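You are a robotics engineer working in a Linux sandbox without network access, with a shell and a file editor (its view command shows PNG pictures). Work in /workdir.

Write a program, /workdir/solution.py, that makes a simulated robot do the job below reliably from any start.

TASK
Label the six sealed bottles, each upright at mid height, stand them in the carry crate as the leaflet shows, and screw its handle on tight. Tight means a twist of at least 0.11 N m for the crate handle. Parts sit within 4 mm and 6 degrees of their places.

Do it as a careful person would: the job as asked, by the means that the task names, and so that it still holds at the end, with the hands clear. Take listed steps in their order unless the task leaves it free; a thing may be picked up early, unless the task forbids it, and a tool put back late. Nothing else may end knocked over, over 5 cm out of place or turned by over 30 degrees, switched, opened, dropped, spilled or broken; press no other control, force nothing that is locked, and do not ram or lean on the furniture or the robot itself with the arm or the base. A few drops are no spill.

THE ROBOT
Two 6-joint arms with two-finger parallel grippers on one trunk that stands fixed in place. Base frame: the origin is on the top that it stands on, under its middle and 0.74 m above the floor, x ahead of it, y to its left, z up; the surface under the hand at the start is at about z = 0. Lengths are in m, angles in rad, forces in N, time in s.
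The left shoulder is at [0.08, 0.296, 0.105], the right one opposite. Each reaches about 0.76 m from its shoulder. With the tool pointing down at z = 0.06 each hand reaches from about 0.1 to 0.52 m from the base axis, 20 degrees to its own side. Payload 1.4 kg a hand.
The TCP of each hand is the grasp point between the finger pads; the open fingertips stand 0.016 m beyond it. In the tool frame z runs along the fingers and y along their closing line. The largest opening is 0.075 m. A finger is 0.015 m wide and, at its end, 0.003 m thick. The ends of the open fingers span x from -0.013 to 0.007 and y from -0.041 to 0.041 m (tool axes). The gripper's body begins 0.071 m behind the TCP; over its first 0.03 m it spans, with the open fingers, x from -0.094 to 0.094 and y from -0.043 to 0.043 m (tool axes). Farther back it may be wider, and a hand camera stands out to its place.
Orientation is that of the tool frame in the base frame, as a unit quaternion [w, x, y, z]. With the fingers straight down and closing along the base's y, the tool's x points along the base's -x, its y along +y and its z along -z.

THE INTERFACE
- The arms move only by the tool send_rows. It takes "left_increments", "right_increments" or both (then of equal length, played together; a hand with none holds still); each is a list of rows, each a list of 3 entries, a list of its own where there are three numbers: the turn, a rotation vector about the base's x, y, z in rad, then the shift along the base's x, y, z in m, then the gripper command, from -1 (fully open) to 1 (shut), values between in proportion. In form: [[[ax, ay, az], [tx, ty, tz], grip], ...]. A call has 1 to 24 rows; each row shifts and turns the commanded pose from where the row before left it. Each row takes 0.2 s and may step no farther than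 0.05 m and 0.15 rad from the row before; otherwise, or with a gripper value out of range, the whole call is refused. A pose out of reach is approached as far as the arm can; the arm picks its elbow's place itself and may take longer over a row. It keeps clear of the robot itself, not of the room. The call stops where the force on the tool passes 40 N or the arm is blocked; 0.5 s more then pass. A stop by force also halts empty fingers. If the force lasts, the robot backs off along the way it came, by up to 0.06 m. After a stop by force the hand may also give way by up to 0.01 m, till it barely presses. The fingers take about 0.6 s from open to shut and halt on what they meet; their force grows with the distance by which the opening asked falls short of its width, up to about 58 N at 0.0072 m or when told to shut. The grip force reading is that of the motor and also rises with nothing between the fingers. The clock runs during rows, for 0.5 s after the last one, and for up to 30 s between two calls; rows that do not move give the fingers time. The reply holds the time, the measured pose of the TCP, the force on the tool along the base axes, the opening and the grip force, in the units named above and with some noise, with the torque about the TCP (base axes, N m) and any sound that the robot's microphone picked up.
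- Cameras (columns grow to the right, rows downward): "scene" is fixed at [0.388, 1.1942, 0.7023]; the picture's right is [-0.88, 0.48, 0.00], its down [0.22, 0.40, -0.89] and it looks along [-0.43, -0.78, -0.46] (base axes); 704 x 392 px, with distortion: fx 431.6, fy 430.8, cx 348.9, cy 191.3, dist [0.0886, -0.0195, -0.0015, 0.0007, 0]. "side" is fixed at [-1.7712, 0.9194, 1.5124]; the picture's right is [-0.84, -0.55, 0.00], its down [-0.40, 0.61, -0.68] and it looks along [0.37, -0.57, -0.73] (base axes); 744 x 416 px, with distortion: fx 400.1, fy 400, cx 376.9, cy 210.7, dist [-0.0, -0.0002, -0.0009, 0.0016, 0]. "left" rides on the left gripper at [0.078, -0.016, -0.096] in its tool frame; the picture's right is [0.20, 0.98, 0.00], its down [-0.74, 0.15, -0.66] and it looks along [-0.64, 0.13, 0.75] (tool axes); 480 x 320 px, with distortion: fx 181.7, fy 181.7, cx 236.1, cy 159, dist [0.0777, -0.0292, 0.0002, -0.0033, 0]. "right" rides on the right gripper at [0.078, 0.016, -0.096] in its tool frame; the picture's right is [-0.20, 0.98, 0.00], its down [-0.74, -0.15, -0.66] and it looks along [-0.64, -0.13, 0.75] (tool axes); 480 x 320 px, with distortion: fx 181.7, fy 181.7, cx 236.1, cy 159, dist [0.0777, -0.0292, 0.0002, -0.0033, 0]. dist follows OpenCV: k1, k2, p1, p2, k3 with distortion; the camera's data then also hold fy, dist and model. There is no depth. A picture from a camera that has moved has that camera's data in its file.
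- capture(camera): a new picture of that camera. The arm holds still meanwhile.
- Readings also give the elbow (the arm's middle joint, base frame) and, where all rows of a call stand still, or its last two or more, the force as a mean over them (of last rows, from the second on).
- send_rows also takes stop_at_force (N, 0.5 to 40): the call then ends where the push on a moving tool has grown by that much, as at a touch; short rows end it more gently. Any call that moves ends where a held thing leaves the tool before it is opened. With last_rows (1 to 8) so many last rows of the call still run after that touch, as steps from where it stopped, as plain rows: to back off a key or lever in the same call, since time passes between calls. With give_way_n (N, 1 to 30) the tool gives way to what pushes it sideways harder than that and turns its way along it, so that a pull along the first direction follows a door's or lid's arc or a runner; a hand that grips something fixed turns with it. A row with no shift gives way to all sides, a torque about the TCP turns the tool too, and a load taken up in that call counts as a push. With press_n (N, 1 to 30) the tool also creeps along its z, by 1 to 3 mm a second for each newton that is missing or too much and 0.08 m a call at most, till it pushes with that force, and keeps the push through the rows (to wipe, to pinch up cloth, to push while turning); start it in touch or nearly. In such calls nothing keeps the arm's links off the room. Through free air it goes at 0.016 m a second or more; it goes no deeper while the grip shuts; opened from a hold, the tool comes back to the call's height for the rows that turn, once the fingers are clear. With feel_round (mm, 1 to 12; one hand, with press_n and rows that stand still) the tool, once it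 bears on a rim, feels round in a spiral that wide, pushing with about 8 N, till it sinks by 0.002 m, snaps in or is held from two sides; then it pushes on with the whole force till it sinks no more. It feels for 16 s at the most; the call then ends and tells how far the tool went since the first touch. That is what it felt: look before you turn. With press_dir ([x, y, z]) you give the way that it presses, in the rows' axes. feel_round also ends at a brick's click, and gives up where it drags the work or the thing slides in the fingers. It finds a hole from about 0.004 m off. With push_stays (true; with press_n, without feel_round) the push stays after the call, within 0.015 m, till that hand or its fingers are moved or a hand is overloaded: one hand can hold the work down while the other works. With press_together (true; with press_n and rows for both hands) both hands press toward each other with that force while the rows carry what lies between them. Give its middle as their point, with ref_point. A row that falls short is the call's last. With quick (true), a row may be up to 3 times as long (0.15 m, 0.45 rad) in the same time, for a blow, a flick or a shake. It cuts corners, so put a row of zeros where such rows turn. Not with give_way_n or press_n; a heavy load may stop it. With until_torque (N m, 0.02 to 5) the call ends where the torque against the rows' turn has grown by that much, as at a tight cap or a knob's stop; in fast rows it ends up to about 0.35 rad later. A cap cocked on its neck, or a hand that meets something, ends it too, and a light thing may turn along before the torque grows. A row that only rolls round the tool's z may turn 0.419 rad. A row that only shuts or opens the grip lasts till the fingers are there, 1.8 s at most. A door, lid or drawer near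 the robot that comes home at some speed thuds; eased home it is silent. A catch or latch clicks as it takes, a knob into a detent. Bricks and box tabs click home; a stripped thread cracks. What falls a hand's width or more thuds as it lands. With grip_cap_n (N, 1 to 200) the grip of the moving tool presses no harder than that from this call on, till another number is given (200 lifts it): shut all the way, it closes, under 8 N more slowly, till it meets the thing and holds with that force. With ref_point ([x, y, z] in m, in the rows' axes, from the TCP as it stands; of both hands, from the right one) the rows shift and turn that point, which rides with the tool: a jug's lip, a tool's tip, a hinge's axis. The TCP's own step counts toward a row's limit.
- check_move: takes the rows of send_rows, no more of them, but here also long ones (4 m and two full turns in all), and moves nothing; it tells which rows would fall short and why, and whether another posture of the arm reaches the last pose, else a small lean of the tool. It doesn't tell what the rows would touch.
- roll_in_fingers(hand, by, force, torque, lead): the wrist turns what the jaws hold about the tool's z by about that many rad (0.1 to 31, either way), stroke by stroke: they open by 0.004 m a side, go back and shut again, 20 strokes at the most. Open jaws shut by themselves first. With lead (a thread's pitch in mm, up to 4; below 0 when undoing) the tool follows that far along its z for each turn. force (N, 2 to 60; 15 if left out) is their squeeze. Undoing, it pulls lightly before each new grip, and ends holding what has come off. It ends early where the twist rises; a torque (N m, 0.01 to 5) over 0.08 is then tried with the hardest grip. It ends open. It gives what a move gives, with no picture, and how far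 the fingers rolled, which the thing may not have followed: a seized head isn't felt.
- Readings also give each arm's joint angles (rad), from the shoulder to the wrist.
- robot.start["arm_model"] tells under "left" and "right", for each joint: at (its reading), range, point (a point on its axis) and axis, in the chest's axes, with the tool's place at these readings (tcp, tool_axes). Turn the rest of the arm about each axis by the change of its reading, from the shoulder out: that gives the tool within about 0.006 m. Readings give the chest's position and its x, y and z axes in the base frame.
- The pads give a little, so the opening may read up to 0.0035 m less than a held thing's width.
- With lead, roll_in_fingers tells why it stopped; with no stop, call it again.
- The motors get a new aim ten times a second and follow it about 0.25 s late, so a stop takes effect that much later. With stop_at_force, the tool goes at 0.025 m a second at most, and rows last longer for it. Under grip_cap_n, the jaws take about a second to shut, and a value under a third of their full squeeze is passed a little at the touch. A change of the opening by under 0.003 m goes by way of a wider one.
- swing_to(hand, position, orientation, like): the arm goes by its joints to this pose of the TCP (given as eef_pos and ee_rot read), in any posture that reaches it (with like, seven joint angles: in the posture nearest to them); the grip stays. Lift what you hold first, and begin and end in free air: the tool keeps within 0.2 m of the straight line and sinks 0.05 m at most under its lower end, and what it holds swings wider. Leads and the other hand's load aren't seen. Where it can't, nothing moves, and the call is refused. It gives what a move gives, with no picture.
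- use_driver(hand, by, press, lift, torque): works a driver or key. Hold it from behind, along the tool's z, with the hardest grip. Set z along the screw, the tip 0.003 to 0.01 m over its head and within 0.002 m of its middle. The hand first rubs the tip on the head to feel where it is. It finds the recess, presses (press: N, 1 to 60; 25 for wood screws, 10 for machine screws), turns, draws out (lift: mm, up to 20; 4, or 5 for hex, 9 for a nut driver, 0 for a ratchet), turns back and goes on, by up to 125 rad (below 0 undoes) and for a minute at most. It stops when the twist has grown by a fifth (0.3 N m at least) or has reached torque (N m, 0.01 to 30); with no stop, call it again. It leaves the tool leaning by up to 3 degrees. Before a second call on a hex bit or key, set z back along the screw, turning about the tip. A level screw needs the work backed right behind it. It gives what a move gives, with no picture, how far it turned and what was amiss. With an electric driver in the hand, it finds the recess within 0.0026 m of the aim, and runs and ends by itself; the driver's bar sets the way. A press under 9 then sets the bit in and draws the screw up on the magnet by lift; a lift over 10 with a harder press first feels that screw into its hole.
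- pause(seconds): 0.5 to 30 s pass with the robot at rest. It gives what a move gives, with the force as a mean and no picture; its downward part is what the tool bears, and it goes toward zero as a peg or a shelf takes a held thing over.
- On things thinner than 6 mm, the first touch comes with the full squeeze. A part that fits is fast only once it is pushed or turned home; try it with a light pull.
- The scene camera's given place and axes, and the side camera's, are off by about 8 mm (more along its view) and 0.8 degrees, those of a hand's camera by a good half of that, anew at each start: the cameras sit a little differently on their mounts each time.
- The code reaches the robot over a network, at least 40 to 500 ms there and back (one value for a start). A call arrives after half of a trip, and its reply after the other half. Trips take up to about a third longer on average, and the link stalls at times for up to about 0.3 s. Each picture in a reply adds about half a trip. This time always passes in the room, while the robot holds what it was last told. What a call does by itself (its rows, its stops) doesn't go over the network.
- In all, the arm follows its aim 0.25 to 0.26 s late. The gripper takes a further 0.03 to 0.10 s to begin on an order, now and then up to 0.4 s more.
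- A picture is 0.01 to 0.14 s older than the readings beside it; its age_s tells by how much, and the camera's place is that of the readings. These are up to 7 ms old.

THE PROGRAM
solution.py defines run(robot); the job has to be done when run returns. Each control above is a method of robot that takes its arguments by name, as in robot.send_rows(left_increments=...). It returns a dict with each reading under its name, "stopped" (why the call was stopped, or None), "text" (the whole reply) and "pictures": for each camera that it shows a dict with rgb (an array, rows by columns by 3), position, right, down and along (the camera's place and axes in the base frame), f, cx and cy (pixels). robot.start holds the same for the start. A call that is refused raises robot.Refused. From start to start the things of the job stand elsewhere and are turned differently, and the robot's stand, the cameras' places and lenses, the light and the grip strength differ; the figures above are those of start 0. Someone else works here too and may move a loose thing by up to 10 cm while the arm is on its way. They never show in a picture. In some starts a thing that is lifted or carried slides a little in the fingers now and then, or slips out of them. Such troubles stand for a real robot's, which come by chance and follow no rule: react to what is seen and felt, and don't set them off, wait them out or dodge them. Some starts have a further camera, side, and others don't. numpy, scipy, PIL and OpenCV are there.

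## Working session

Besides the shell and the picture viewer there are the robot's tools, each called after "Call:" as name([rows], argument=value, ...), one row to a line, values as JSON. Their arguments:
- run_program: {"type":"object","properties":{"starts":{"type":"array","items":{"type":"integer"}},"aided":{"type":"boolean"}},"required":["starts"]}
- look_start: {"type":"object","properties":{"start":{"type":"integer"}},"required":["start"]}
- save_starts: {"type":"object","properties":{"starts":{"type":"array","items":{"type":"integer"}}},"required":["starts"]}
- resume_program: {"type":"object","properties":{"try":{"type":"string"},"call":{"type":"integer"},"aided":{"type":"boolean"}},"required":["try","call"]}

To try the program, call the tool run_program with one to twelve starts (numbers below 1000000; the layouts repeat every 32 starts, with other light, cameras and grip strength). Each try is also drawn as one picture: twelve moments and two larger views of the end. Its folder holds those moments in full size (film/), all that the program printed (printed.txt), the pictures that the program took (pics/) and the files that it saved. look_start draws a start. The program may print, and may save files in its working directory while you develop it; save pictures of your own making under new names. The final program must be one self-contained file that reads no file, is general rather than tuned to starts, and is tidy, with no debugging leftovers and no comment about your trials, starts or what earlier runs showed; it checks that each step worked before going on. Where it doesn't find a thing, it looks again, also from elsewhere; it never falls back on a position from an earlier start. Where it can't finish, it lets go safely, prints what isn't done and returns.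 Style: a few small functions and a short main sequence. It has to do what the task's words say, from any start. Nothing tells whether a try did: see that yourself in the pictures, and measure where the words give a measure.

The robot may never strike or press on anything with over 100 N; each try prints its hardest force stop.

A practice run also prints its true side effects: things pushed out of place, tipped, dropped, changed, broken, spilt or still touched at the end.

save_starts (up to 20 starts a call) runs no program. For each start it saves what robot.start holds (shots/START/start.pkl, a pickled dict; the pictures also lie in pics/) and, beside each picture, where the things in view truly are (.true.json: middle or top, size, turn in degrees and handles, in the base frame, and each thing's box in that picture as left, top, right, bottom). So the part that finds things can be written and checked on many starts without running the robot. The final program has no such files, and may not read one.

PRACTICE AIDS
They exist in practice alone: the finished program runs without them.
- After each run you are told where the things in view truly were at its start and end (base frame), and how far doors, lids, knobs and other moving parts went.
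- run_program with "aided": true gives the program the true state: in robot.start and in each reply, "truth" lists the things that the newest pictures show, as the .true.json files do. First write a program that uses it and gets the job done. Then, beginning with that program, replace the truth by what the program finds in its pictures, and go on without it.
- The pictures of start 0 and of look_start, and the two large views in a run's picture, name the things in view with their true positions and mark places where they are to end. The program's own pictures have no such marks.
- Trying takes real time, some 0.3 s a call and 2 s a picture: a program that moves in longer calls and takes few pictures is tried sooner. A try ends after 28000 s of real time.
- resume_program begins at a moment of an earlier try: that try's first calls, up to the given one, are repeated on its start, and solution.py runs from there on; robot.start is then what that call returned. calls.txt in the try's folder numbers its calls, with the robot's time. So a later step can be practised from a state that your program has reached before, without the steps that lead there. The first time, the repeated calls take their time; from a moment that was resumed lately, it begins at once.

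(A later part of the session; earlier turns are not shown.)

```bash
cd /workdir/src; cat i_fallen.py
```

```text
# ----------------------------------------------------------- fallen labels

RIM = label_edges()[:, :3]
# A fallen label lies on either face, flat or propped up, or it stands on an arched end.
ATTITUDES = [slant @ face for face in (np.eye(4), turn(1, np.pi))
             for slant in [np.eye(4)] + [turn(axis, s * 20 * DEG) for axis in (0, 1) for s in SIGNS]
             ] + [turn(0, s * np.pi / 2) for s in SIGNS]
LABEL_LENGTH, PINCH_ROOM, HOVER = 0.04, 0.011, 0.016
LOW_PITCHES, STEEP_PITCHES = np.array([5, 15, 25, -5]) * DEG, np.array([43, -38, 35, -32]) * DEG
FARTHEST_SWING = 82 * DEG


def floor_under(table, point):
    """The height of the table, or of a thing's base, under a point."""
    return max(thing.shape.bulk[0].high[2] * (thing.distance(np.r_[point[:2], 0.003]) < 0)
               for thing in (table.rack, table.cradle, table.stand))


def resting(pose, floor):
    """A label's pose, moved up or down onto a floor."""
    return shift(z=floor - apply(pose, RIM)[:, 2].min()) @ pose


def fallen(spot, yaw, attitude):
    return resting(on_table(*spot[:2], yaw) @ attitude @ shift(*-LABEL.middle), spot[2])


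def rim_contrast(view, mask, poses):
    """For each pose of a label, how much paler a picture is inside its rim than outside."""
    at = view.project(RIM @ np.swapaxes(poses[:, :3, :3], 1, 2) + poses[:, None, :3, 3])
    outward = 2.5 * unit(at - at.mean(1, keepdims=True))
    inner, outer = (sample(view.smooth, at + s * outward) for s in (-1, 1))
    inner, outer = (np.log(np.maximum(2 * rgb.min(2) - rgb.max(2), 0) + 30) for rgb in (inner, outer))
    return (sample(mask, at) * np.tanh((inner - outer) / 0.3)).mean(1)


def fit_fallen(view, start, others):
    """Move a label onto a picture's edges. Gives its pose and the share of its edges found."""
    return fit_edges([view], [(LABEL, np.eye(4))], lambda x: about(apply(start, LABEL.middle), twist(x)) @ start, np.zeros(6),
                     [0.01, 0.01, 0.005, 0.15, 0.15, 0.2], (5, 4, 3, 2, 1.5, 1.5), others)


def best_shifted(view, mask, pose, rises=(0, 0, 1)):
    """The best of the poses round one, with its contrast."""
    moves = MM * lattice((-12, 12, 2), (-12, 12, 2), rises)
    poses = np.tile(pose, (len(moves), 1, 1))
    poses[:, :3, 3] += moves
    contrast = rim_contrast(view, mask, poses)
    return contrast.max(), poses[contrast.argmax()]


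def read_label(view, near, emblem, others):
    """The pose of a fallen label near a spot, or None. If its emblem doesn't show, its glue faces the camera."""
    mask, steps = unhidden(view, others), MM * lattice((-40, 40, 4), (-40, 40, 4), (0, 0, 1))
    paper = sample(view.hues["white"] * mask, view.project(near + [0, 0, 0.008] + steps[:, None] + patch((-16, 16), (-16, 16))))
    spot = near + steps[np.argmax(paper.mean(1) - 4 * np.linalg.norm(steps, axis=1))]
    rated = sorted((best_shifted(view, mask, fallen(spot, yaw, attitude)) for attitude in ATTITUDES for yaw in HALF_TURN[::2]),
                   key=lambda pair: -pair[0])

    def best_fit(side):
        starts = (pose for _, pose in rated if side * pose[:3, 2] @ (view.eye - pose[:3, 3]) > 0)
        fits = (fit_fallen(view, pose, others) for pose in islice(starts, 6))
        return max(((hits + rim_contrast(view, mask, pose[None])[0], pose) for pose, hits in fits), key=lambda pair: pair[0])

    (_, front), (merit, back) = map(best_fit, SIGNS)
    turned = np.array([front @ on_table(x * MM, y * MM, yaw * DEG) for x, y, yaw in lattice((-3, 3, 0.6), (-3, 3, 0.6), (0, 270, 90))])
    likeness = emblems(view, turned) @ emblem
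    return turned[likeness.argmax()] if likeness.max() > 0.48 else back if merit > 1.15 else None


def viewing_plans(arm, table, spot, side):
    """Poses to one side from which the hand's camera sees most of a spot."""
    points, plans = spot + np.vstack([ring(radius, 0.008, 12)[:, :3] for radius in (0.01, 0.022)]), []
    for height, aside in product((0.065, 0.09, 0.12), side * np.arange(0, 110, 15) * DEG):
        pose = arm.eased(tool_pose(spot + [0, 0, height], bearing(spot) + aside, 10 * DEG))
        hidden = np.any([t.hides(points, (pose @ MOUNT)[:3, 3]) for t in table.things()], 0).mean()
        if hidden < 0.45 and room_for(arm, [([pose], OPEN, None)], table.things(*table.loose())) > 0.004:
            plans.append(Plan(pose=pose, hidden=hidden, legs=[([pose], OPEN, None)]))
    return [plan for plan in plans if plan.hidden < min(p.hidden for p in plans) + 0.1]


def inspect_hint(arm, table, bench):
    """Look closely at the first place where a lost label may be."""
    spot = np.r_[table.hints[0][:2], floor_under(table, table.hints[0])]
    sides = sorted(filter(None, (viewing_plans(arm, table, spot, side) for side in SIGNS)), key=lambda plans: plans[0].hidden)
    for plans in sides:
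        plan = plan_with_room(arm, table, plans, [b for b in table.bottles if table.cradled(b)], bench)
        if plan is None:
            return
        pose = read_label(go_to(arm, table, plan.pose, OPEN), spot, table.emblem, table.things())
        if pose is not None:
            rim = apply(pose, RIM)
            table.strays.append(Thing(LABEL, resting(pose, floor_under(table, (rim.mean(0) + rim[rim[:, 2].argmin()]) / 2))))
            break
    table.hints = [hint for hint in table.hints[1:] if all(label.distance(hint) > 0.005 for label in table.strays)]


def pad_cover(points):
    """How far points in tool axes lie inside the outline of a finger's pad."""
    x, _, z = points.T
    return np.min([0.007 - x, 0.0155 - z, 0.777 * (x + 0.0068) - 0.629 * (z - 0.0158)], 0)


def pinch_plan(arm, label, things, quarters, pitch, forward=0.0):
    """Pinch a label by its arched ends or, after an odd number of quarter turns, by its straight edges.

    The fingertips go down till they touch what lies below, and come back a little.
    """
    closing, width = (label.pose @ turn(2, quarters * np.pi / 2))[:3, 1], (LABEL_LENGTH, LABEL_GAP)[quarters % 2]
    facing_it = shift(*label.middle) @ turn(2, heading(closing) - np.pi / 2) @ shift(forward)
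    roll = np.sign(closing[2]) * np.interp(abs(closing[2]), [0.08, 0.35, 0.5], [0, 0.35, 0.52])
    level = facing_it @ turn(0, roll) @ turn(1, np.pi - pitch) @ shift(z=-0.012)
    balls, rises = hand_balls(width + PINCH_ROOM), np.arange(0.025, -0.025, -0.0005)
    points = apply(level, balls[:, :3]) + rises[:, None, None] * [0, 0, 1]
    room = np.min([points[..., 2]] + [t.distance(points) - 0.0015 for t in things if t.distance(label.middle) < 0.12], 0)
    touch = shift(z=rises[np.argmax((room - balls[:, 3]).min(1) < 0)]) @ level
    rim = apply(inv(touch) @ label.pose, RIM)
    cover = min(pad_cover(rim[s * rim[:, 1] > (s * rim[:, 1]).max() - 0.001]).max() for s in SIGNS)
    over, hover = np.clip(cover - 0.004, 0, 0.002), shift(z=HOVER) @ touch
    ready, feasible = arm.eased(shift(z=0.055) @ touch), abs(closing[2]) < 0.5 and arm.reaches(shift(z=-0.012) @ touch)
    return Plan(label=label, width=width, cover=cover if feasible else -1, over=over, ready=ready, hover=hover,
                load=as_load(label, shift(z=over) @ touch), legs=[([ready, hover, shift(z=0.005) @ touch], width + PINCH_ROOM, None)])


def pinch_label(arm, table, plan):
    label, others = plan.label, table.things(plan.label)
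    view = go_to(arm, table, plan.ready, plan.width + PINCH_ROOM)
    pose, hits = fit_fallen(view, best_shifted(view, unhidden(view, others), label.pose, (0, 12, 3))[1], others)
    if hits < 0.35:
        raise Setback("a fallen label is not where it was")
    rise = np.clip(apply(pose, LABEL.middle)[2] - label.middle[2], 0, 0.008)
    move = shift(z=rise) @ level_part(pose @ inv(label.pose), label.middle)
    hover = move @ plan.hover
    arm.settle(hover)
    depth = arm.sink(hover, HOVER + 0.012)
    arm.settle(hover)
    arm.creep(shift(z=plan.over - depth) @ hover)
    table.strays.remove(label)
    table.misses += 1
    arm.take(plan.load, plan.width, 5, [hover, arm.eased(move @ plan.ready)], 0.005)
    table.misses = 0


def righting_pitch(load):
    """The tool's pitch at which a held label, if let go, falls on its glue side."""
    level = np.arctan2(-load.pose[0, 2], -load.pose[2, 2])
    return np.sign(level) * max(min(abs(level), 35 * DEG), abs(level) - 60 * DEG)


def onward_pick(arm, label, bottle, things, usable=bool):
    """A pinch with which a label can go onto a lying bottle or, if its glue is not down, be righted. None if there is none."""
    if label.upright:
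        picks = (pinch_plan(arm, label, things, 2, pitch) for pitch in LOW_PITCHES)
        picks = (pick for pick in picks if room_for(arm, drop_plan(bottle, pick.load).legs, []) > 0)
    else:
        picks = (pinch_plan(arm, label, things, quarters, pitch) for pitch in STEEP_PITCHES for quarters in range(4))
        picks = (pick for pick in picks if abs(righting_pitch(pick.load)) < FARTHEST_SWING)
    return choose(arm, (pick for pick in picks if pick.cover > 0.003 and usable(pick)), things, 0.002)


def any_pick(arm, label, things, least, misses, usable):
    """A pinch to get a label out of where it lies: that with the most cover or, after misses, others in turn. Or None."""
    picks = (pinch_plan(arm, label, things, *way) for way in product(range(4), LOW_PITCHES, np.array([0, 7, -7, 12, -12]) * MM))
    picks = sorted((pick for pick in picks if pick.cover > least), key=lambda pick: -pick.cover)
    best = list(islice((pick for pick in picks if room_for(arm, pick.legs, things) > 0.002 and usable(pick)), 10))
    return best[3 * misses % len(best)] if best else None


def release_plans(arm, table, pick, bottle):
    """Ways to let go of a label just over a free spot, righted if that can be, and turned for the next pinch."""
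    pitch, fixed = righting_pitch(pick.load), table.things(pick.label, *table.loose()) + [bottle]
    righted = abs(pitch) < FARTHEST_SWING
    pitch = pitch if righted else np.arctan2(pick.load.pose[0, 2], pick.load.pose[2, 2])
    balls = np.vstack([hand_balls(pick.width), np.c_[apply(pick.load.pose, RIM), 0 * RIM[:, 0]]])
    height = 0.01 - (apply(tool_pose([0, 0, 0], 0, pitch), balls[:, :3])[:, 2] - balls[:, 3]).min()
    spots = sorted(free_spots(arm, table, [pick.label, *table.loose()])[::3],
                   key=lambda spot: -min(0.17, *(b.distance(spot + [0, 0, 0.03]) for b in table.bottles)))
    for spot, aside in product(spots, 1.28 * ASIDE):
        place = tool_pose(spot + [0, 0, height], bearing(spot) + aside, pitch)
        hover = arm.eased(shift(z=0.04) @ place)
        legs, landing = [([hover, place], pick.width + PINCH_ROOM, None)], place @ pick.load.pose
        if room_for(arm, legs, fixed) > 0.006:
            goal = fallen(landing[:3, 3] * [1, 1, 0], heading(landing[:3, 1]) - np.pi / 2, turn(1, 0 if righted else np.pi))
            onward = onward_pick(arm, Thing(LABEL, goal), bottle, fixed)
            if onward:
                yield Plan(place=place, hover=hover, spot=goal[:3, 3], legs=legs + onward.legs)


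def shift_label(arm, table, pick, plan):
    pinch_label(arm, table, pick)
    arm.travel(plan.hover, table.things())
    arm.settle(plan.place, 0.003)
    arm.open(pick.width + 2 * PINCH_ROOM)
    arm.glide(plan.hover, step=0.012)
    table.hints.insert(0, plan.spot)


def stray_step(arm, table, bottle, bench):
    """Do the next piece of getting a fallen label onto the bottle in the cradle. Tells whether there was one."""
    if table.lost and table.hints:
        inspect_hint(arm, table, bench)
        return True
    lying, standing = bottle or lying_in(table.cradle), [b for b in table.loose() if b is not bottle]

    def can_let_go(pick):
        return any(islice(release_plans(arm, table, pick, lying), 3, None))

    for label in table.strays:
        fixed = table.things(label, *standing)
        pick = table.misses % 2 == 0 and (onward_pick(arm, label, lying, fixed + [lying]) if label.upright
                                          else onward_pick(arm, label, lying, fixed, can_let_go))
        ready = pick and label.upright
        pick = pick or any_pick(arm, label, fixed, 0.003 if bottle else -0.001, table.misses, can_let_go)
        if pick is None or ready and not bottle:
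            continue
        if move_bottle(arm, table, in_way(arm, pick.legs, standing, 0.006), bench + pick.legs):
            return True
        plans = [drop_plan(bottle, pick.load)] if ready else islice(release_plans(arm, table, pick, lying), 40)
        plan = plan_with_room(arm, table, plans, [label, bottle, table.cradle], bench + pick.legs)
        if plan and ready:
            pinch_label(arm, table, pick)
            set_label(arm, table, bottle, plan)
        elif plan:
            shift_label(arm, table, pick, plan)
        return True
    return False
```

```bash
cd /workdir/src; cat g_bottles.py; cat j_steps.py m_main.py
```

```text
# ----------------------------------------------------------------- bottles

WIDE, BODY_GAP, LOOSE, CAP_GAP = 0.066, 0.0485, 0.046, 0.032
FIRM, LIGHT = 60, 10
HANG = 11 * DEG
LEVEL_PITCHES = np.array([5, -5, 15, -12, 25]) * DEG
ASIDE = np.array([0, 20, -20, 40, -40, 60, -60, 80, -80, 100, -100]) * DEG


def as_load(thing, grip, pose=None):
    """A thing as the tool will hold it: its pose in tool axes."""
    return Plan(thing=thing, shape=thing.shape, pose=inv(grip) @ (thing.pose if pose is None else pose))


def pick_plan(arm, bottle, grip, pitch=None):
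    """The way to a standing bottle's cap and up with it; backward, it sets a bottle down."""
    ready, lifted, load = arm.eased(grip @ shift(z=-0.045)), arm.eased(shift(z=0.02) @ grip), as_load(bottle, grip)
    return Plan(act=pick_up, bottle=bottle, ready=ready, grip=grip, lifted=lifted, load=load, pitch=pitch,
                legs=[([ready, grip], WIDE, None), ([lifted], CAP_GAP, load)])


def pick_plans(arm, bottle, pitches, turns=ASIDE):
    cap = bottle.point(z=CAP_HEIGHT)
    return (pick_plan(arm, bottle, tool_pose(cap, bearing(cap) + aside, pitch * DEG), pitch)
            for pitch in pitches for aside in turns)


def go_to(arm, table, pose, gap=None, *without):
    """Travel to a pose and take a picture there. The fingers take their opening on the way."""
    if gap is not None:
        arm.jaws, arm.gap = 1 - 2 * gap / OPEN, max(gap, arm.gap)
    arm.travel(pose, table.things(*without))
    return arm.look()


def pick_up(arm, table, plan):
    bottle = plan.bottle
    view = go_to(arm, table, plan.ready, WIDE)
    move = locate(arm, view, bottle, table.things(bottle))
    arm.settle(move @ plan.grip)
    arm.take(plan.load, CAP_GAP, FIRM, [arm.eased(move @ plan.lifted)])


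def raise_plan(arm, bottle, way, first, last):
    """Lift a lying bottle by its cap, so that it swings down between the fingers.

    The hand faces the way the cap points (1) or against it (-1); its pitch goes from first to last.
    In the second case it grips higher, or the bottle's shoulder would catch on the fingertips.
    """
    yaw, tilt, height = heading(bottle.pose[:3, 2]), np.arccos(bottle.pose[2, 2]), CAP_HEIGHT + 0.003 * (way < 0)
    cap, facing_yaw = bottle.point(z=height), yaw if way > 0 else yaw + np.pi
    first -= way * max(0, tilt - np.pi / 2) / 2
    grip = tool_pose([*cap[:2], max(cap[2] + 0.001, 0.025)], facing_yaw, first)
    arc = [apply(shift(*bottle.place) @ turn(2, yaw) @ turn(1, angle), [0, 0, height])
           for angle in np.interp(np.arange(1, 7), [0, 4.4], [tilt, min(tilt, 38 * DEG)])]
    lift = 0.04 if abs(bottle.pose[2, 2]) < 0.1 else max(0.04, 0.215 - arc[-1][2])
    path = [arm.eased(tool_pose(point + [0, 0, up], facing_yaw, pitch))
            for point, up, pitch in zip(arc, (0.005,) * 4 + (lift / 2, lift), np.linspace(first, last, 6))]
    hanging = about(cap, turn(2, yaw) @ turn(1, HANG - tilt) @ turn(2, -yaw)) @ bottle.pose
    load = as_load(bottle, tool_pose(cap, facing_yaw, last), hanging)
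    ready = arm.eased(shift(z=0.055) @ grip)
    return Plan(act=raise_up, bottle=bottle, ready=ready, grip=grip, path=path, load=load,
                legs=[([ready, grip], LOOSE + 0.008, None), (path, CAP_GAP, None), (path[-1:], CAP_GAP, load)])


def raise_plans(arm, bottle, ways=SIGNS):
    pitches = {1: [(10, 5), (10, 10), (0, 5), (20, 15), (0, -2), (25, 25), (-10, -5)], -1: [(22, 26), (32, 32), (15, 20)]}
    return (raise_plan(arm, bottle, way, first * DEG, last * DEG) for way in ways for first, last in pitches[way])


def raise_up(arm, table, plan):
    bottle = plan.bottle
    view = go_to(arm, table, plan.ready, LOOSE + 0.008)
    move = locate(arm, view, bottle, table.things(bottle, table.cradle))
    arm.settle(move @ plan.grip)
    arm.take(plan.load, CAP_GAP, LIGHT, [arm.eased(level_part(move, bottle.middle) @ T) for T in plan.path], 0.01)
    arm.squeeze(FIRM)
    check_load(arm, arm.look(), 33)


def lying_in(cradle):
    return Thing(BOTTLE, cradle.pose @ shift(-0.063, 0, 0.043) @ turn(1, np.pi / 2))


def body_grip(bottle, way, pitch, height=0.062):
    forward = way * bottle.pose[:3, 2]
    return tool_pose(bottle.point(z=height) + [0, 0, 0.002], heading(forward), pitch + np.arcsin(forward[2]))


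def carry_plan(arm, bottle, goal, way, pitch):
    """Take a lying bottle round its body and lay it down level, where the goal lies."""
    grip, place = body_grip(bottle, way, pitch), body_grip(goal, way, pitch, 0.0675)
    ready, hover, load = arm.eased(shift(z=0.06) @ grip), arm.eased(shift(z=0.05) @ place), as_load(bottle, grip)
    return Plan(act=carry_level, bottle=bottle, goal=goal, ready=ready, grip=grip, hover=hover, place=place, load=load,
                legs=[([ready, grip], OPEN, None), ([ready, hover], BODY_GAP, load), ([place], 0.064, None)])


def carry_level(arm, table, plan):
    bottle, move = plan.bottle, np.eye(4)
    view = go_to(arm, table, plan.ready, OPEN)
    seen = locate(arm, view, bottle, table.things(bottle))
    arm.settle(seen @ plan.grip)
    arm.take(plan.load, BODY_GAP, 35, [seen @ shift(z=0.012) @ plan.grip, seen @ plan.ready])
    view = go_to(arm, table, plan.hover, None, bottle)
    if table.cradled(plan.goal):
        move = locate(arm, view, table.cradle, table.things(bottle, table.cradle))
    arm.settle(move @ shift(z=0.012) @ plan.place, 0.002)
    arm.glide(move @ shift(z=-0.005) @ plan.place, step=0.004)
    bottle.pose, bottle.spin_known = level_part(move, plan.goal.middle) @ plan.goal.pose, False
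    arm.open(0.064)
    arm.glide(move @ plan.hover, step=0.012)


def turning_plans(arm, table, bottle, avoid):
    """Ways to lay a lying bottle on a free spot, turned so that it can be raised from there."""
    spots, others = free_spots(arm, table, [bottle], avoid)[:40], table.things(bottle)
    for way, pitch in product(SIGNS, LEVEL_PITCHES):
        if room_for(arm, carry_plan(arm, bottle, bottle, way, pitch).legs, others) > 0.001:
            for spot, aside in product(spots, (0, 45, -45, 90, -90)):
                goal = Thing(BOTTLE, lying_at(spot, bearing(spot) + aside * DEG))
                if min(table.bare_round(goal.point(z=z)) for z in (0.02, 0.14)) > 0.04:
                    plan = carry_plan(arm, bottle, goal, way, pitch)
                    plan.legs += [([plan.place], BODY_GAP, plan.load)] + next(raise_plans(arm, goal)).legs
                    yield plan


def free_spots(arm, table, without, avoid=()):
    """Places where a bottle can stand once some things are gone, the roomy ones out of the hand's way first."""
    spots = np.array([polar(angle, radius, 0) for radius in np.arange(0.18, 0.47, 0.02)
                      for angle in np.arange(-80 * DEG, 110 * DEG, 0.02 / radius)])
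    room = np.min([np.minimum(t.distance(spots + [0, 0, 0.005]), t.distance(spots + [0, 0, 0.03]))
                   for t in table.things(*without) + [TRUNK, PEDESTAL]], 0) - 0.025
    way = np.ones(len(spots))
    for ball in swept(arm, avoid):
        if ball[2] - ball[3] < 0.17:
            way = np.minimum(way, np.linalg.norm(spots[:, :2] - ball[:2], axis=1) - ball[3] - 0.025)
    radius = np.linalg.norm(spots[:, :2] - BASE, axis=1)
    cost = (3 * np.maximum(0.04 - room, 0) + 3 * np.maximum(0.04 - way, 0) + np.maximum(abs(radius - 0.25) - 0.04, 0)
            + np.maximum(0.17 - np.linalg.norm(spots - table.crate.place, axis=1), 0) + 0.1 * np.minimum(room, 0.1))
    fits = (room > 0.018) & (way > 0.012) & (table.bare_round(spots) > 0.055)
    return spots[fits][np.argsort(cost[fits])]


def stand_plans(arm, table, bottle, avoid):
    """Ways to stand the held bottle on the table, turned so that it can be taken straight to the crate."""
    upright = inv(arm.load.pose)
    spots = free_spots(arm, table, [bottle], avoid)
    for patient in (True, False):
        for spot in spots[:60] if patient else spots:
            def plan_for(aside):
                stood = Thing(BOTTLE, on_table(*spot[:2], bearing(spot) + aside - facing(upright)), bottle.colour)
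                if bottle.spin_known:
                    regrip = wrap(grip_yaw(table, stood) - bearing(spot))
                    return max(abs(aside), abs(regrip)), stood, regrip
                return abs(aside - (ASIDE.max() if bottle.labelled else 0)), stood, 0.0

            for _, stood, regrip in sorted(map(plan_for, ASIDE), key=lambda p: p[0])[:3 if patient else None]:
                plan = pick_plan(arm, stood, stood.pose @ upright)
                if patient:
                    plan.legs += next(pick_plans(arm, stood, [CRATE_PITCH], [np.clip(regrip, -1.6, 1.6)])).legs
                yield plan


def stand_down(arm, table, bottle, avoid=()):
    """Stand the held bottle on a free spot, out of the way of the legs to avoid."""
    others = table.things(bottle)
    plan = choose(arm, stand_plans(arm, table, bottle, avoid), others)
    if plan is None:
        raise Setback("no room to stand a bottle")
    check_load(arm, go_to(arm, table, plan.lifted, None, bottle))
    grip = arm.eased(plan.bottle.pose @ inv(arm.load.pose), plan.bottle.place, 8 * DEG)
    arm.settle(arm.eased(shift(z=0.008) @ grip), 0.003)
    arm.glide(shift(z=-0.005) @ grip, step=0.004)
    bottle.pose = plan.bottle.pose
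    arm.open(WIDE)
    arm.glide(plan.ready, step=0.012)
    view = arm.look()
    move = locate(arm, view, bottle, others)
    if bottle.labelled:
        find_label([view], bottle, others, move @ inv(level_part(move, plan.bottle.middle)))
        if not bottle.spin_known:
            bottle.searches += 1
            bottle.labelled = bottle.searches % 4 > 0
            raise Setback("a label is out of sight" if bottle.labelled else "a label has come off")


def set_down_if_slid(arm, table, view):
    """Measure the held bottle. If too little of its cap is left between the fingers, stand it down and tell so."""
    check_load(arm, view)
    slid = inv(arm.load.pose)[2, 3] > CAP_HEIGHT + 0.009
    if slid:
        stand_down(arm, table, arm.load.thing)
    return slid


def fetch_plans(arm, table, bottle, ways=SIGNS):
    """All ways to take a bottle from where it is."""
    if bottle.upright:
        yield from pick_plans(arm, bottle, (20, 30, 40, 48, 55))
        return
    raises = raise_plans(arm, bottle, ways)
    if bottle.labelled:
        yield from raises
    if all(b is bottle for b in table.on_cradle()):
        yield from (carry_plan(arm, bottle, lying_in(table.cradle), *grip) for grip in product(SIGNS, LEVEL_PITCHES))
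    yield from raises


def move_bottle(arm, table, bottles, avoid=(), least=0.001):
    """Put one of some bottles somewhere else. Tells whether one could be got at."""
    for bottle in bottles:
        others = table.things(bottle)
        plan = choose(arm, fetch_plans(arm, table, bottle, [1]), others, least)
        if not (plan or bottle.upright):
            plan = choose(arm, turning_plans(arm, table, bottle, avoid), others) or choose(arm, raise_plans(arm, bottle), others, least)
        if plan:
            plan.act(arm, table, plan)
            if arm.load:
                stand_down(arm, table, bottle, avoid)
            return True
    return False


def clear_round(arm, table, bottle, avoid=()):
    """Move a bottle that is in the way of the hand that comes for another one. Tells whether it did."""
    loose = [b for b in table.loose() if b is not bottle]
    plan = choose(arm, fetch_plans(arm, table, bottle), table.things(bottle, *loose), -0.008)
    return plan is not None and move_bottle(arm, table, in_way(arm, plan.legs, loose), plan.legs + list(avoid))


def plan_with_room(arm, table, plans, without, avoid=()):
    """Choose a plan. If loose bottles are in the way of all good ones, move one aside instead and give None."""
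    loose = [b for b in table.loose() if b not in without]
    fixed, plans = table.things(*without, *loose), list(plans)
    best = choose(arm, plans, fixed, -0.008)
    if best is None:
        raise Setback("a place is out of reach")
    plan = choose(arm, (p for p in plans if not in_way(arm, p.legs, loose, 0.008)), fixed, best.room - 0.004)
    if plan:
        return plan
    good = (p for p in plans if room_for(arm, p.legs, fixed) > best.room - 0.004)
    plan = min(good, key=lambda p: len(in_way(arm, p.legs, loose, 0.008)))
    return None if move_bottle(arm, table, in_way(arm, plan.legs, loose), plan.legs + list(avoid)) else plan
# --------------------------------------------------------------- labelling

def laying_grips(arm, cradle, shove):
    """The pitches of a cap grip from which a bottle can be laid in the cradle, each with some ways to do so."""
    loads = {pitch: as_load(Thing(BOTTLE, np.eye(4)), tool_pose([0, 0, CAP_HEIGHT], 0, pitch * DEG))
             for pitch in (30, 37, 44, 23)}
    lays = {pitch: list(islice((p for p in lay_plans(arm, cradle, load, shove) if room_for(arm, p.legs, []) > 0), 12))
            for pitch, load in loads.items()}
    return {pitch: plans for pitch, plans in lays.items() if plans}


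def bench_legs(arm, table, grips):
    """What the hand sweeps over the cradle and the rack while it labels a bottle."""
    lying, bare = lying_in(table.cradle), table.things(table.cradle, table.rack, *table.bottles)
    plans = [choose(arm, plans, bare, -1) for plans in (sum(grips.values(), []), raise_plans(arm, lying), press_plans(lying))]
    plans += [choose(arm, (p for p in rack_plans(arm, table, lying) if p.slot is slot), bare) for slot in table.slots]
    return [leg for plan in plans if plan for leg in plan.legs]


def cradle_next(arm, table, bare, grips, bench):
    """Lay one of the bare bottles in the cradle; those that lie, or stand in the way, go first."""
    first = in_way(arm, bench, bare)
    bare = sorted(bare, key=lambda b: (b.upright, (first + [b]).index(b), reach(b.middle)))
    for bottle in bare:
        if not bottle.upright and (move_bottle(arm, table, [bottle], bench) or clear_round(arm, table, bottle, bench)):
            return
        pick = bottle.upright and choose(arm, pick_plans(arm, bottle, grips), table.things(bottle))
        if pick:
            lay = plan_with_room(arm, table, grips[pick.pitch], [bottle, table.cradle], bench)
            if lay:
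                pick_up(arm, table, pick)
                lay_in_cradle(arm, table, bottle, lay)
            return
    if not move_bottle(arm, table, bare, bench) and not any(clear_round(arm, table, b, bench) for b in bare):
        raise Setback("no bare bottle can be got at")


def empty_cradle(arm, table, bottle, bench):
    """Stand the bottle from the cradle on the table. Tells whether it came to that."""
    plan = plan_with_room(arm, table, raise_plans(arm, bottle), [bottle, table.cradle], bench)
    if plan:
        raise_up(arm, table, plan)
        stand_down(arm, table, bottle, bench)
    return plan is not None


def label_cradled(arm, table, bottle, bench):
    """Take the bottle in the cradle one step further: set a label on it, press that down, or stand the bottle up."""
    without = [bottle, table.cradle]
    if bottle.labelled:
        empty_cradle(arm, table, bottle, bench)
    elif table.unpressed:
        plan = plan_with_room(arm, table, press_plans(bottle), without, bench)
        if plan:
            press_label(arm, table, bottle, plan)
    elif stray_step(arm, table, bottle, bench):
        pass
    elif table.slots:
        plan = plan_with_room(arm, table, rack_plans(arm, table, bottle), without + [table.rack], bench)
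        if plan:
            take_label(arm, table, plan)
            set_label(arm, table, bottle, plan.drop)
    elif empty_cradle(arm, table, bottle, bench) and not table.strays:
        raise Setback("a label is lost")


def label_at_hand(arm, table):
    """Whether there will be a label to take once a bottle lies in the cradle."""
    lying = lying_in(table.cradle)
    return table.slots or any(label.upright and onward_pick(arm, label, lying, table.things(label, *table.loose()) + [lying])
                              for label in table.strays)


def tidying_step(arm, table):
    """Take away a bottle that has fallen onto something, the uppermost first. Tells whether there was one."""
    fallen = [b for b in table.loose() if not table.cradled(b) and (b in table.on_cradle() or not b.upright and b.middle[2] > 0.026)]
    fallen.sort(key=lambda b: -b.middle[2])
    bench = table.bench or []
    if fallen and not (move_bottle(arm, table, fallen, bench) or any(clear_round(arm, table, b, bench) for b in fallen)
                       or move_bottle(arm, table, fallen, bench, -0.006)):
        raise Setback("a fallen bottle cannot be got at")
    return bool(fallen)


def labelling_step(arm, table):
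    """Do the next piece of the labelling. Tells whether there was one."""
    bottle = next((b for b in table.bottles if table.cradled(b)), None)
    bare = [b for b in table.bottles if not b.labelled]
    if bottle is None and not bare:
        return False
    if bottle is None or table.bench is None:
        grips = laying_grips(arm, table.cradle, shove_needed(arm, table))
        table.bench = bench_legs(arm, table, grips)
    bench = table.bench if bare else []
    if bottle:
        label_cradled(arm, table, bottle, bench)
    elif not stray_step(arm, table, None, bench):
        if not label_at_hand(arm, table):
            raise Setback("no label can be got at")
        cradle_next(arm, table, bare, grips, bench)
    return True
# -------------------------------------------------------------------- main

def put_back(arm, table):
    """Return what the hand holds to where it was taken from."""
    load = arm.load
    if load.shape is HANDLE and abs(grip_pitch(load.first) - grip_pitch(load.pose)) > 7 * DEG:
        pivot_handle(arm, table, grip_pitch(load.first))
    view = go_to(arm, table, load.way[-1], None, load.thing)
    (check_handle if load.shape is HANDLE else check_load)(arm, view, 15)
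    *down, home = (arm.eased(T @ load.first @ inv(load.pose)) for T in load.way[::-1])
    arm.glide(*down, step=0.008)
    if load.shape is not HANDLE:
        arm.settle(down[-1])
        arm.glide(shift(z=-0.002) @ home, step=0.004)
    elif not peck(arm, shift(z=0.004) @ down[-1], PECKS[:19], np.inf):
        raise Setback("the handle does not go back into its stand")
    arm.open(load.gap)


def back_off(arm):
    clear = arm.eased(shift(z=0.045) @ arm.target)
    if arm.reaches(clear):
        arm.glide(clear, step=0.008)


def let_go(arm, table):
    """After a setback: set down what the hand still holds, open it and draw it back."""
    load = arm.load
    arm.play([arm.aim] * 4)
    if load is not None and abs(arm.gap - load.width) < 0.005:
        back_off(arm)
        if load.shape is BOTTLE and not load.thing.upright and load.width < 0.04:
            stand_down(arm, table, load.thing)
        else:
            put_back(arm, table)
    else:
        arm.open(min(arm.gap + 0.012, OPEN))
    back_off(arm)


def attempt(action, *arguments):
    """Tells whether an action went through."""
    try:
        action(*arguments)
        return True
    except Setback as trouble:
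        print(f"setback: {trouble}")
        return False


def work(arm, table, skew, budget):
    survey(arm, table, skew)
    for _ in budget:
        if not any(step(arm, table) for step in (tidying_step, labelling_step, crating_step, handle_step)):
            return


def report(table):
    missing = {"bottles to label": 6 - sum(b.labelled for b in table.bottles), "bottles to crate": 6 - len(table.crated()),
               "handle to screw tight": int(not table.tight)}
    print("not done: " + ", ".join(f"{n} {what}" for what, n in missing.items() if n) if any(missing.values()) else "done")


def run(robot):
    park_right_arm(robot)
    arm, table = Arm(robot, "left"), Table()
    arm.rise(0.24)
    budget = iter(range(240))
    for skew in 3 * (0, 6, -6, 3, -3, 9, -9):
        if attempt(work, arm, table, skew, budget):
            break
        arm.failures.append(arm.aim)
        if not attempt(let_go, arm, table):
            attempt(let_go, arm, table)
    attempt(arm.travel, fk(HIGHWAY + [-60 * DEG, 0, 0, 0, 0, 0]), table.things())
    report(table)
```

```bash
cd /workdir/src; cat a_base.py | sed -n 1,161p; sed -n 1,161p b_shapes.py
```

```text
"""Label six bottles, stand them in the carry crate and screw its handle on.

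The left arm does the job and looks with its own camera. Poses are 4 x 4
matrices in the base frame; lengths are in m and angles in rad.
"""
from itertools import combinations, islice, product
from types import SimpleNamespace as Plan

import cv2
import numpy as np
from scipy.spatial.transform import Rotation

DEG = np.pi / 180
MM = 0.001


class Setback(Exception):
    """A step did not work; the table has to be looked at again."""


# ---------------------------------------------------------------- geometry

def turn(axis, angle):
    """Rotation about x, y or z (0, 1, 2) as a pose; angle may be an array."""
    j, k = (axis + 1) % 3, (axis + 2) % 3
    T = np.zeros(np.shape(angle) + (4, 4))
    T[..., axis, axis] = T[..., 3, 3] = 1
    T[..., j, j] = T[..., k, k] = np.cos(angle)
    T[..., k, j], T[..., j, k] = np.sin(angle), -np.sin(angle)
    return T


def shift(x=0.0, y=0.0, z=0.0):
    T = np.eye(4)
    T[:3, 3] = x, y, z
    return T


def twist(v):
    """Pose from a shift and a rotation vector."""
    T = shift(*v[:3])
    T[:3, :3] = cv2.Rodrigues(np.array(v[3:6], float))[0]
    return T


def inv(T):
    return np.linalg.inv(T)


def apply(T, points):
    return np.asarray(points) @ T[:3, :3].T + T[:3, 3]


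def unit(v):
    return v / (np.linalg.norm(v, axis=-1, keepdims=True) + 1e-12)


def wrap(angle):
    return (angle + np.pi) % (2 * np.pi) - np.pi


def heading(v):
    return np.arctan2(v[1], v[0])


def on_table(x, y, yaw=0.0):
    return shift(x, y) @ turn(2, yaw)


def about(point, T):
    """The move T with point as its origin."""
    return shift(*point) @ T @ shift(*-point)


def step_between(A, B):
    """Shift and rotation vector, along the base's axes, that take A to B."""
    return B[:3, 3] - A[:3, 3], Rotation.from_matrix(B[:3, :3] @ A[:3, :3].T).as_rotvec()


def least_squares(residuals, x, prior, sigma, scale, rounds=6):
    """One linearised, outlier-proof step of a fit that is tied to a prior."""
    r = residuals(x)
    J = np.array([(residuals(x + 1e-5 * e) - r) / 1e-5 for e in np.eye(len(x))]).T
    d, tie = np.zeros(len(x)), 1 / np.asarray(sigma) ** 2
    for _ in range(rounds):
        weighted = J.T / (1 + ((r + J @ d) / scale) ** 2)
        d = -np.linalg.solve(weighted @ J + np.diag(tie), weighted @ r + (x - prior) * tie)
    return x + d, r + J @ d


# -------------------------------------------------------------- kinematics

SIDE = {"left": 1, "right": -1}
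BASE = np.array([0.06, 0.3])
Q_LOW = np.array([-2.583, -1.536, 0.35, -1.536, 0.035, -2.059])
Q_HIGH = np.array([3.019, 2.059, 3.054, 1.536, 3.107, 2.059])
UPPER, FORE, CRANK, WRIST = 0.264, 0.245, 0.06, 0.074
TCP = shift(0.044, 0, 0.1663)


def link_frames(q, side=1):
    """Frames of upper arm, forearm, wrist and tool; q may hold many postures."""
    q = np.moveaxis(np.asarray(q, float), -1, 0)
    upper = shift(BASE[0], BASE[1] * side, 0.105) @ turn(2, -side * q[0]) @ shift(0.02) @ turn(1, q[1])
    fore = upper @ shift(z=UPPER) @ turn(1, q[2])
    wrist = fore @ shift(-CRANK, 0, FORE) @ turn(1, q[3])
    hand = wrist @ shift(z=WRIST) @ turn(0, -side * q[4]) @ turn(1, q[5]) @ turn(0, side * np.pi / 2)
    return upper, fore, wrist, hand @ TCP


def fk(q, side=1):
    return link_frames(q, side)[-1]


def ik(T, side=1):
    """Joint angles for a tool pose; NaN where the arm is too short."""
    centre = T[:3, 3] - T[:3, :3] @ TCP[:3, 3] - [BASE[0], BASE[1] * side, 0.105]
    M = turn(2, -heading(centre)) @ T @ turn(0, -side * np.pi / 2)
    lean = np.arctan2(-side * M[0, 1], -side * M[2, 1])
    x = np.hypot(*centre[:2]) - 0.02 - WRIST * np.sin(lean)
    z = centre[2] - WRIST * np.cos(lean)
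    fore = np.hypot(CRANK, FORE)
    c = (x * x + z * z - UPPER ** 2 - fore ** 2) / (2 * UPPER * fore)
    bend = np.arccos(c) if abs(c) <= 1 else np.nan
    q2 = np.arctan2(x, z) - np.arctan2(fore * np.sin(bend), UPPER + fore * c)
    q3 = bend + np.arctan2(CRANK, FORE)
    return np.array([-side * heading(centre), q2, q3, wrap(lean - q2 - q3),
                     np.arccos(np.clip(M[1, 1], -1, 1)), np.arctan2(-side * M[1, 0], side * M[1, 2])])


def joint_room(q):
    """Angle left to the nearest joint limit, below zero when out of reach. A stretched elbow needs far more of it."""
    return np.nan_to_num(np.minimum((q - Q_LOW) * [1, 1, 0.16, 1, 1, 1], Q_HIGH - q), nan=-1.0).min(-1)


def tool_pose(point, yaw, pitch=0.0, roll=0.0):
    """Fingers down, facing along yaw, then swung forward by pitch and rolled."""
    return shift(*point) @ turn(2, yaw) @ turn(1, np.pi - pitch) @ turn(2, roll)


def base_error(offsets):
    """Errors of the joint readings turn the tool, but hardly shift it where the readings were zeroed."""
    zeroed = ik(tool_pose([0.38, 0.3, 0.2], 0, 10 * DEG))
    return shift(*(fk(zeroed) - fk(zeroed + offsets))[:3, 3] + [-0.002, 0, 0.003])


def facing(T):
    """The yaw of a tool pose."""
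    return heading(T[:3, 1]) - np.pi / 2


def bearing(point):
    return heading(point[:2] - BASE)


def reach(point):
    return np.linalg.norm(point[:2] - BASE)


def polar(angle, radius, z):
    return np.array([*(BASE + radius * np.array([np.cos(angle), np.sin(angle)])), z])
# ------------------------------------------------------------------ shapes

def patch(x, y):
    """Points that fill a level rectangle given by its spans in mm."""
    return MM * np.array([[u, v, 0] for u in np.arange(x[0], x[1] + 1, 4) for v in np.arange(y[0], y[1] + 1, 4)])


def stroke(a, b, spacing=0.005):
    """Points along an edge, each followed by the edge's direction."""
    a, b = np.array(a, float), np.array(b, float)
    n = max(2, int(np.linalg.norm(b - a) / spacing))
    return np.c_[a + np.outer((np.arange(n) + 0.5) / n, b - a), np.tile(unit(b - a), (n, 1))]


def ring(radius, z, n=32):
    a = np.arange(n) * 2 * np.pi / n
    return np.c_[radius * np.cos(a), radius * np.sin(a), z + 0 * a, -np.sin(a), np.cos(a), 0 * a]


def carried(T, edges):
    return np.c_[apply(T, edges[:, :3]), edges[:, 3:] @ T[:3, :3].T]


class Solid:
    """A box, or a cylinder round the z axis, given by its spans in mm."""

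    def __init__(self, x, y, z, is_round=False):
        self.low, self.high = np.sort([x, y, z]).T * MM
        self.is_round = is_round
        corners = [np.where(c, self.high, self.low) for c in np.ndindex(2, 2, 2)]
        self.box = np.vstack([stroke(a, b) for a, b in combinations(corners, 2)
                              if (a != b).sum() == 1 and np.linalg.norm(a - b) > 0.005])

    def edges(self, eye):
        if not self.is_round:
            return self.box
        r, (z0, z1) = self.high[0], (self.low[2], self.high[2])
        spread = np.arccos(min(1, r / np.hypot(*eye[:2])))
        flanks = [r * np.array([np.cos(a), np.sin(a)]) for a in heading(eye) + np.array([spread, -spread])]
        return np.vstack([ring(r, z0), ring(r, z1)] + [stroke([*f, z0], [*f, z1], 0.004) for f in flanks])

    def hull(self):
        """Points round the solid, a little outside it."""
        low, high = self.low - MM, self.high + MM
        if self.is_round:
            return np.vstack([ring(high[0], z)[:, :3] for z in (low[2], high[2])])
        return np.array([np.where(corner, high, low) for corner in np.ndindex(2, 2, 2)])

    def core(self):
        """Points well inside the outline, from wherever it is seen."""
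        steps = np.array(list(np.ndindex(5, 5, 5))) / 2 - 1
        return (self.high + self.low) / 2 + steps * (self.high - self.low) * (0.25 if self.is_round else 0.45)

    def hides(self, points, eye, grow):
        d = eye - points + 1e-9
        a, b = (self.low - grow - points) / d, (self.high + grow - points) / d
        near, far = np.minimum(a, b).max(1), np.maximum(a, b).min(1)
        if self.is_round:
            p, d = points[:, :2], d[:, :2]
            t = -(p * d).sum(1) / (d * d).sum(1)
            inside = (self.high[0] + grow) ** 2 - ((p + t[:, None] * d) ** 2).sum(1)
            half = np.sqrt(np.maximum(inside, 0) / (d * d).sum(1))
            near, far = np.maximum(near, t - half), np.minimum(far, t + half)
        return np.minimum(far, 1) > np.maximum(near, 0)

    def distance(self, points):
        out = abs(points - (self.low + self.high) / 2) - (self.high - self.low) / 2
        if self.is_round:
            out = np.stack([np.hypot(points[..., 0], points[..., 1]) - self.high[0], out[..., 2]], -1)
        return np.linalg.norm(np.maximum(out, 0), axis=-1) + np.minimum(out.max(-1), 0)


def cylinder(radius, z):
    return Solid((-radius, radius), (-radius, radius), z, True)


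def slab(x, y, z):
    return Solid((-x, x), (-y, y), z)


class Shape:
    """What a thing looks like (solids and further edges; none at the height soft) and the room it takes."""

    def __init__(self, solids, bulk=None, lines=(), soft=None):
        self.solids, self.bulk, self.lines, self.soft = solids, bulk or solids, list(lines), soft
        self.hulls = [s.hull() for s in self.bulk if not 0 < s.high[2] < 0.013]
        self.middle = (np.min([s.low for s in self.bulk], 0) + np.max([s.high for s in self.bulk], 0)) / 2

    def edges(self, eye):
        edges = np.vstack([s.edges(eye) for s in self.solids] + self.lines)
        hidden = [s.hides(edges[:, :3], eye, -0.0001) for s in self.solids]
        return edges[~np.any(hidden + [edges[:, 2] == self.soft], 0)]


class Thing:
    def __init__(self, shape, pose, colour=None):
        self.shape, self.pose, self.colour = shape, pose, colour
        self.labelled = self.spin_known = self.confirmed = False
        self.searches = 0

    @property
    def middle(self):
        return apply(self.pose, self.shape.middle)

    @property
    def upright(self):
        return self.pose[2, 2] > (0.97 if self.shape is BOTTLE else 0.7)

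    @property
    def place(self):
        return self.pose[:3, 3]

    def point(self, x=0.0, y=0.0, z=0.0):
        return apply(self.pose, [x, y, z])

    def distance(self, points):
        local = apply(inv(self.pose), points)
        return np.min([s.distance(local) for s in self.shape.bulk], 0)

    def hides(self, points, eye):
        back = inv(self.pose)
        return np.any([s.hides(apply(back, points), apply(back, eye), 0.002) for s in self.shape.bulk], 0)


def label_edges():
    """A label is a shell round the y axis with the bottle's radius; its crown is the origin."""
    a = np.linspace(-0.76, 0.76, 12)
    arc = np.c_[0.0252 * np.sin(a), 0 * a, 0.0252 * (np.cos(a) - 1), np.cos(a), 0 * a, -np.sin(a)]
    half = np.vstack([carried(shift(y=-0.02), arc), stroke([0.0185, -0.02, -0.008], [0.0185, 0.02, -0.008], 0.003)])
    return np.vstack([half, carried(turn(2, np.pi), half)])


def vee_edges(x):
    return np.vstack([stroke([u, 0, 0.0067], [u, y, 0.0285]) for u in (x - 0.006, x + 0.006) for y in (-0.029, 0.029)])


SIGNS = (1, -1)
CAP_HEIGHT, FILLED, LABEL_HEIGHT, BAR = 0.149, 0.112, 0.076, 0.147
SLOTS = [shift(x, y, 0.046) for x in (-0.033, 0.033) for y in (-0.055, 0, 0.055)]
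RAIL_PLACES = [shift(x, y, 0.046) for x in (-0.033, 0.033) for y in np.arange(-0.074, 0.075, 0.002)]
CELLS = [on_table(x, 0.035 * s, s * np.pi / 2) @ shift(z=0.003) for s in SIGNS for x in (-0.056, 0, 0.056)]
BOTTLE = Shape([cylinder(23.6, (2, 115)), cylinder(16.35, (137.4, 156.8))], [cylinder(25, (0, 128)), cylinder(17, (128, 157))],
               soft=115 * MM)
BOTTLE.hulls = [np.vstack([ring(r * MM, z * MM)[:, :3] for r, z in rings])
                for rings in ([(26, 0), (26, 120), (16, 135)], [(18, 135), (18, 158)])]
CLOSE_EDGES = np.vstack([stroke([0.0237, -0.009, 0.025], [0.0237, 0.009, 0.025], 0.0013),
                         ring(0.01635, 0.1374, 90), ring(0.01635, 0.1568, 90)])
LABEL = Shape([], [slab(19, 20, (-8, 0))], [label_edges()])
RAILS = [Solid((29 * s, 37 * s), (-81.5, 81.5), (8, 44.5)) for s in SIGNS]
RACK = Shape([slab(60, 88.5, (0, 8))] + RAILS, [slab(60, 88.5, (0, 12))] + RAILS)
CRADLE = Shape([slab(75, 36, (0, 6)), Solid((-74, -66), (-20, 20), (6, 35))]
               + [Solid((x - 6, x + 6), (29 * s, 33.6 * s), (6, 28.5)) for x in (-50.7, 35) for s in SIGNS],
               [slab(75, 36, (0, 6)), Solid((-74, -44), (-34, 34), (6, 35)), Solid((29, 41), (-34, 34), (6, 30))],
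               [vee_edges(-0.0507), vee_edges(0.035)])
CRATE = Shape([slab(85, 64, (0, 3)), slab(83, 8, (3, 45)), cylinder(4, (45, 62))]
              + [Solid((82.5 * s, 86.3 * s), (-65.7, 65.7), (3, 45)) for s in SIGNS]
              + [Solid((-86.3, 86.3), (62 * s, 65.7 * s), (3, 45)) for s in SIGNS]
              + [Solid((27 * s, 29 * s), (-62, 62), (3, 45)) for s in SIGNS],
              [slab(86.3, 65.7, (0, 45)), cylinder(4, (45, 62))])
HANDLE = Shape([slab(29, 7.5, (138, 156)), cylinder(6.5, (0, 138))])
STAND = Shape([cylinder(30, (0, 9)), cylinder(18, (9, 40))])
```

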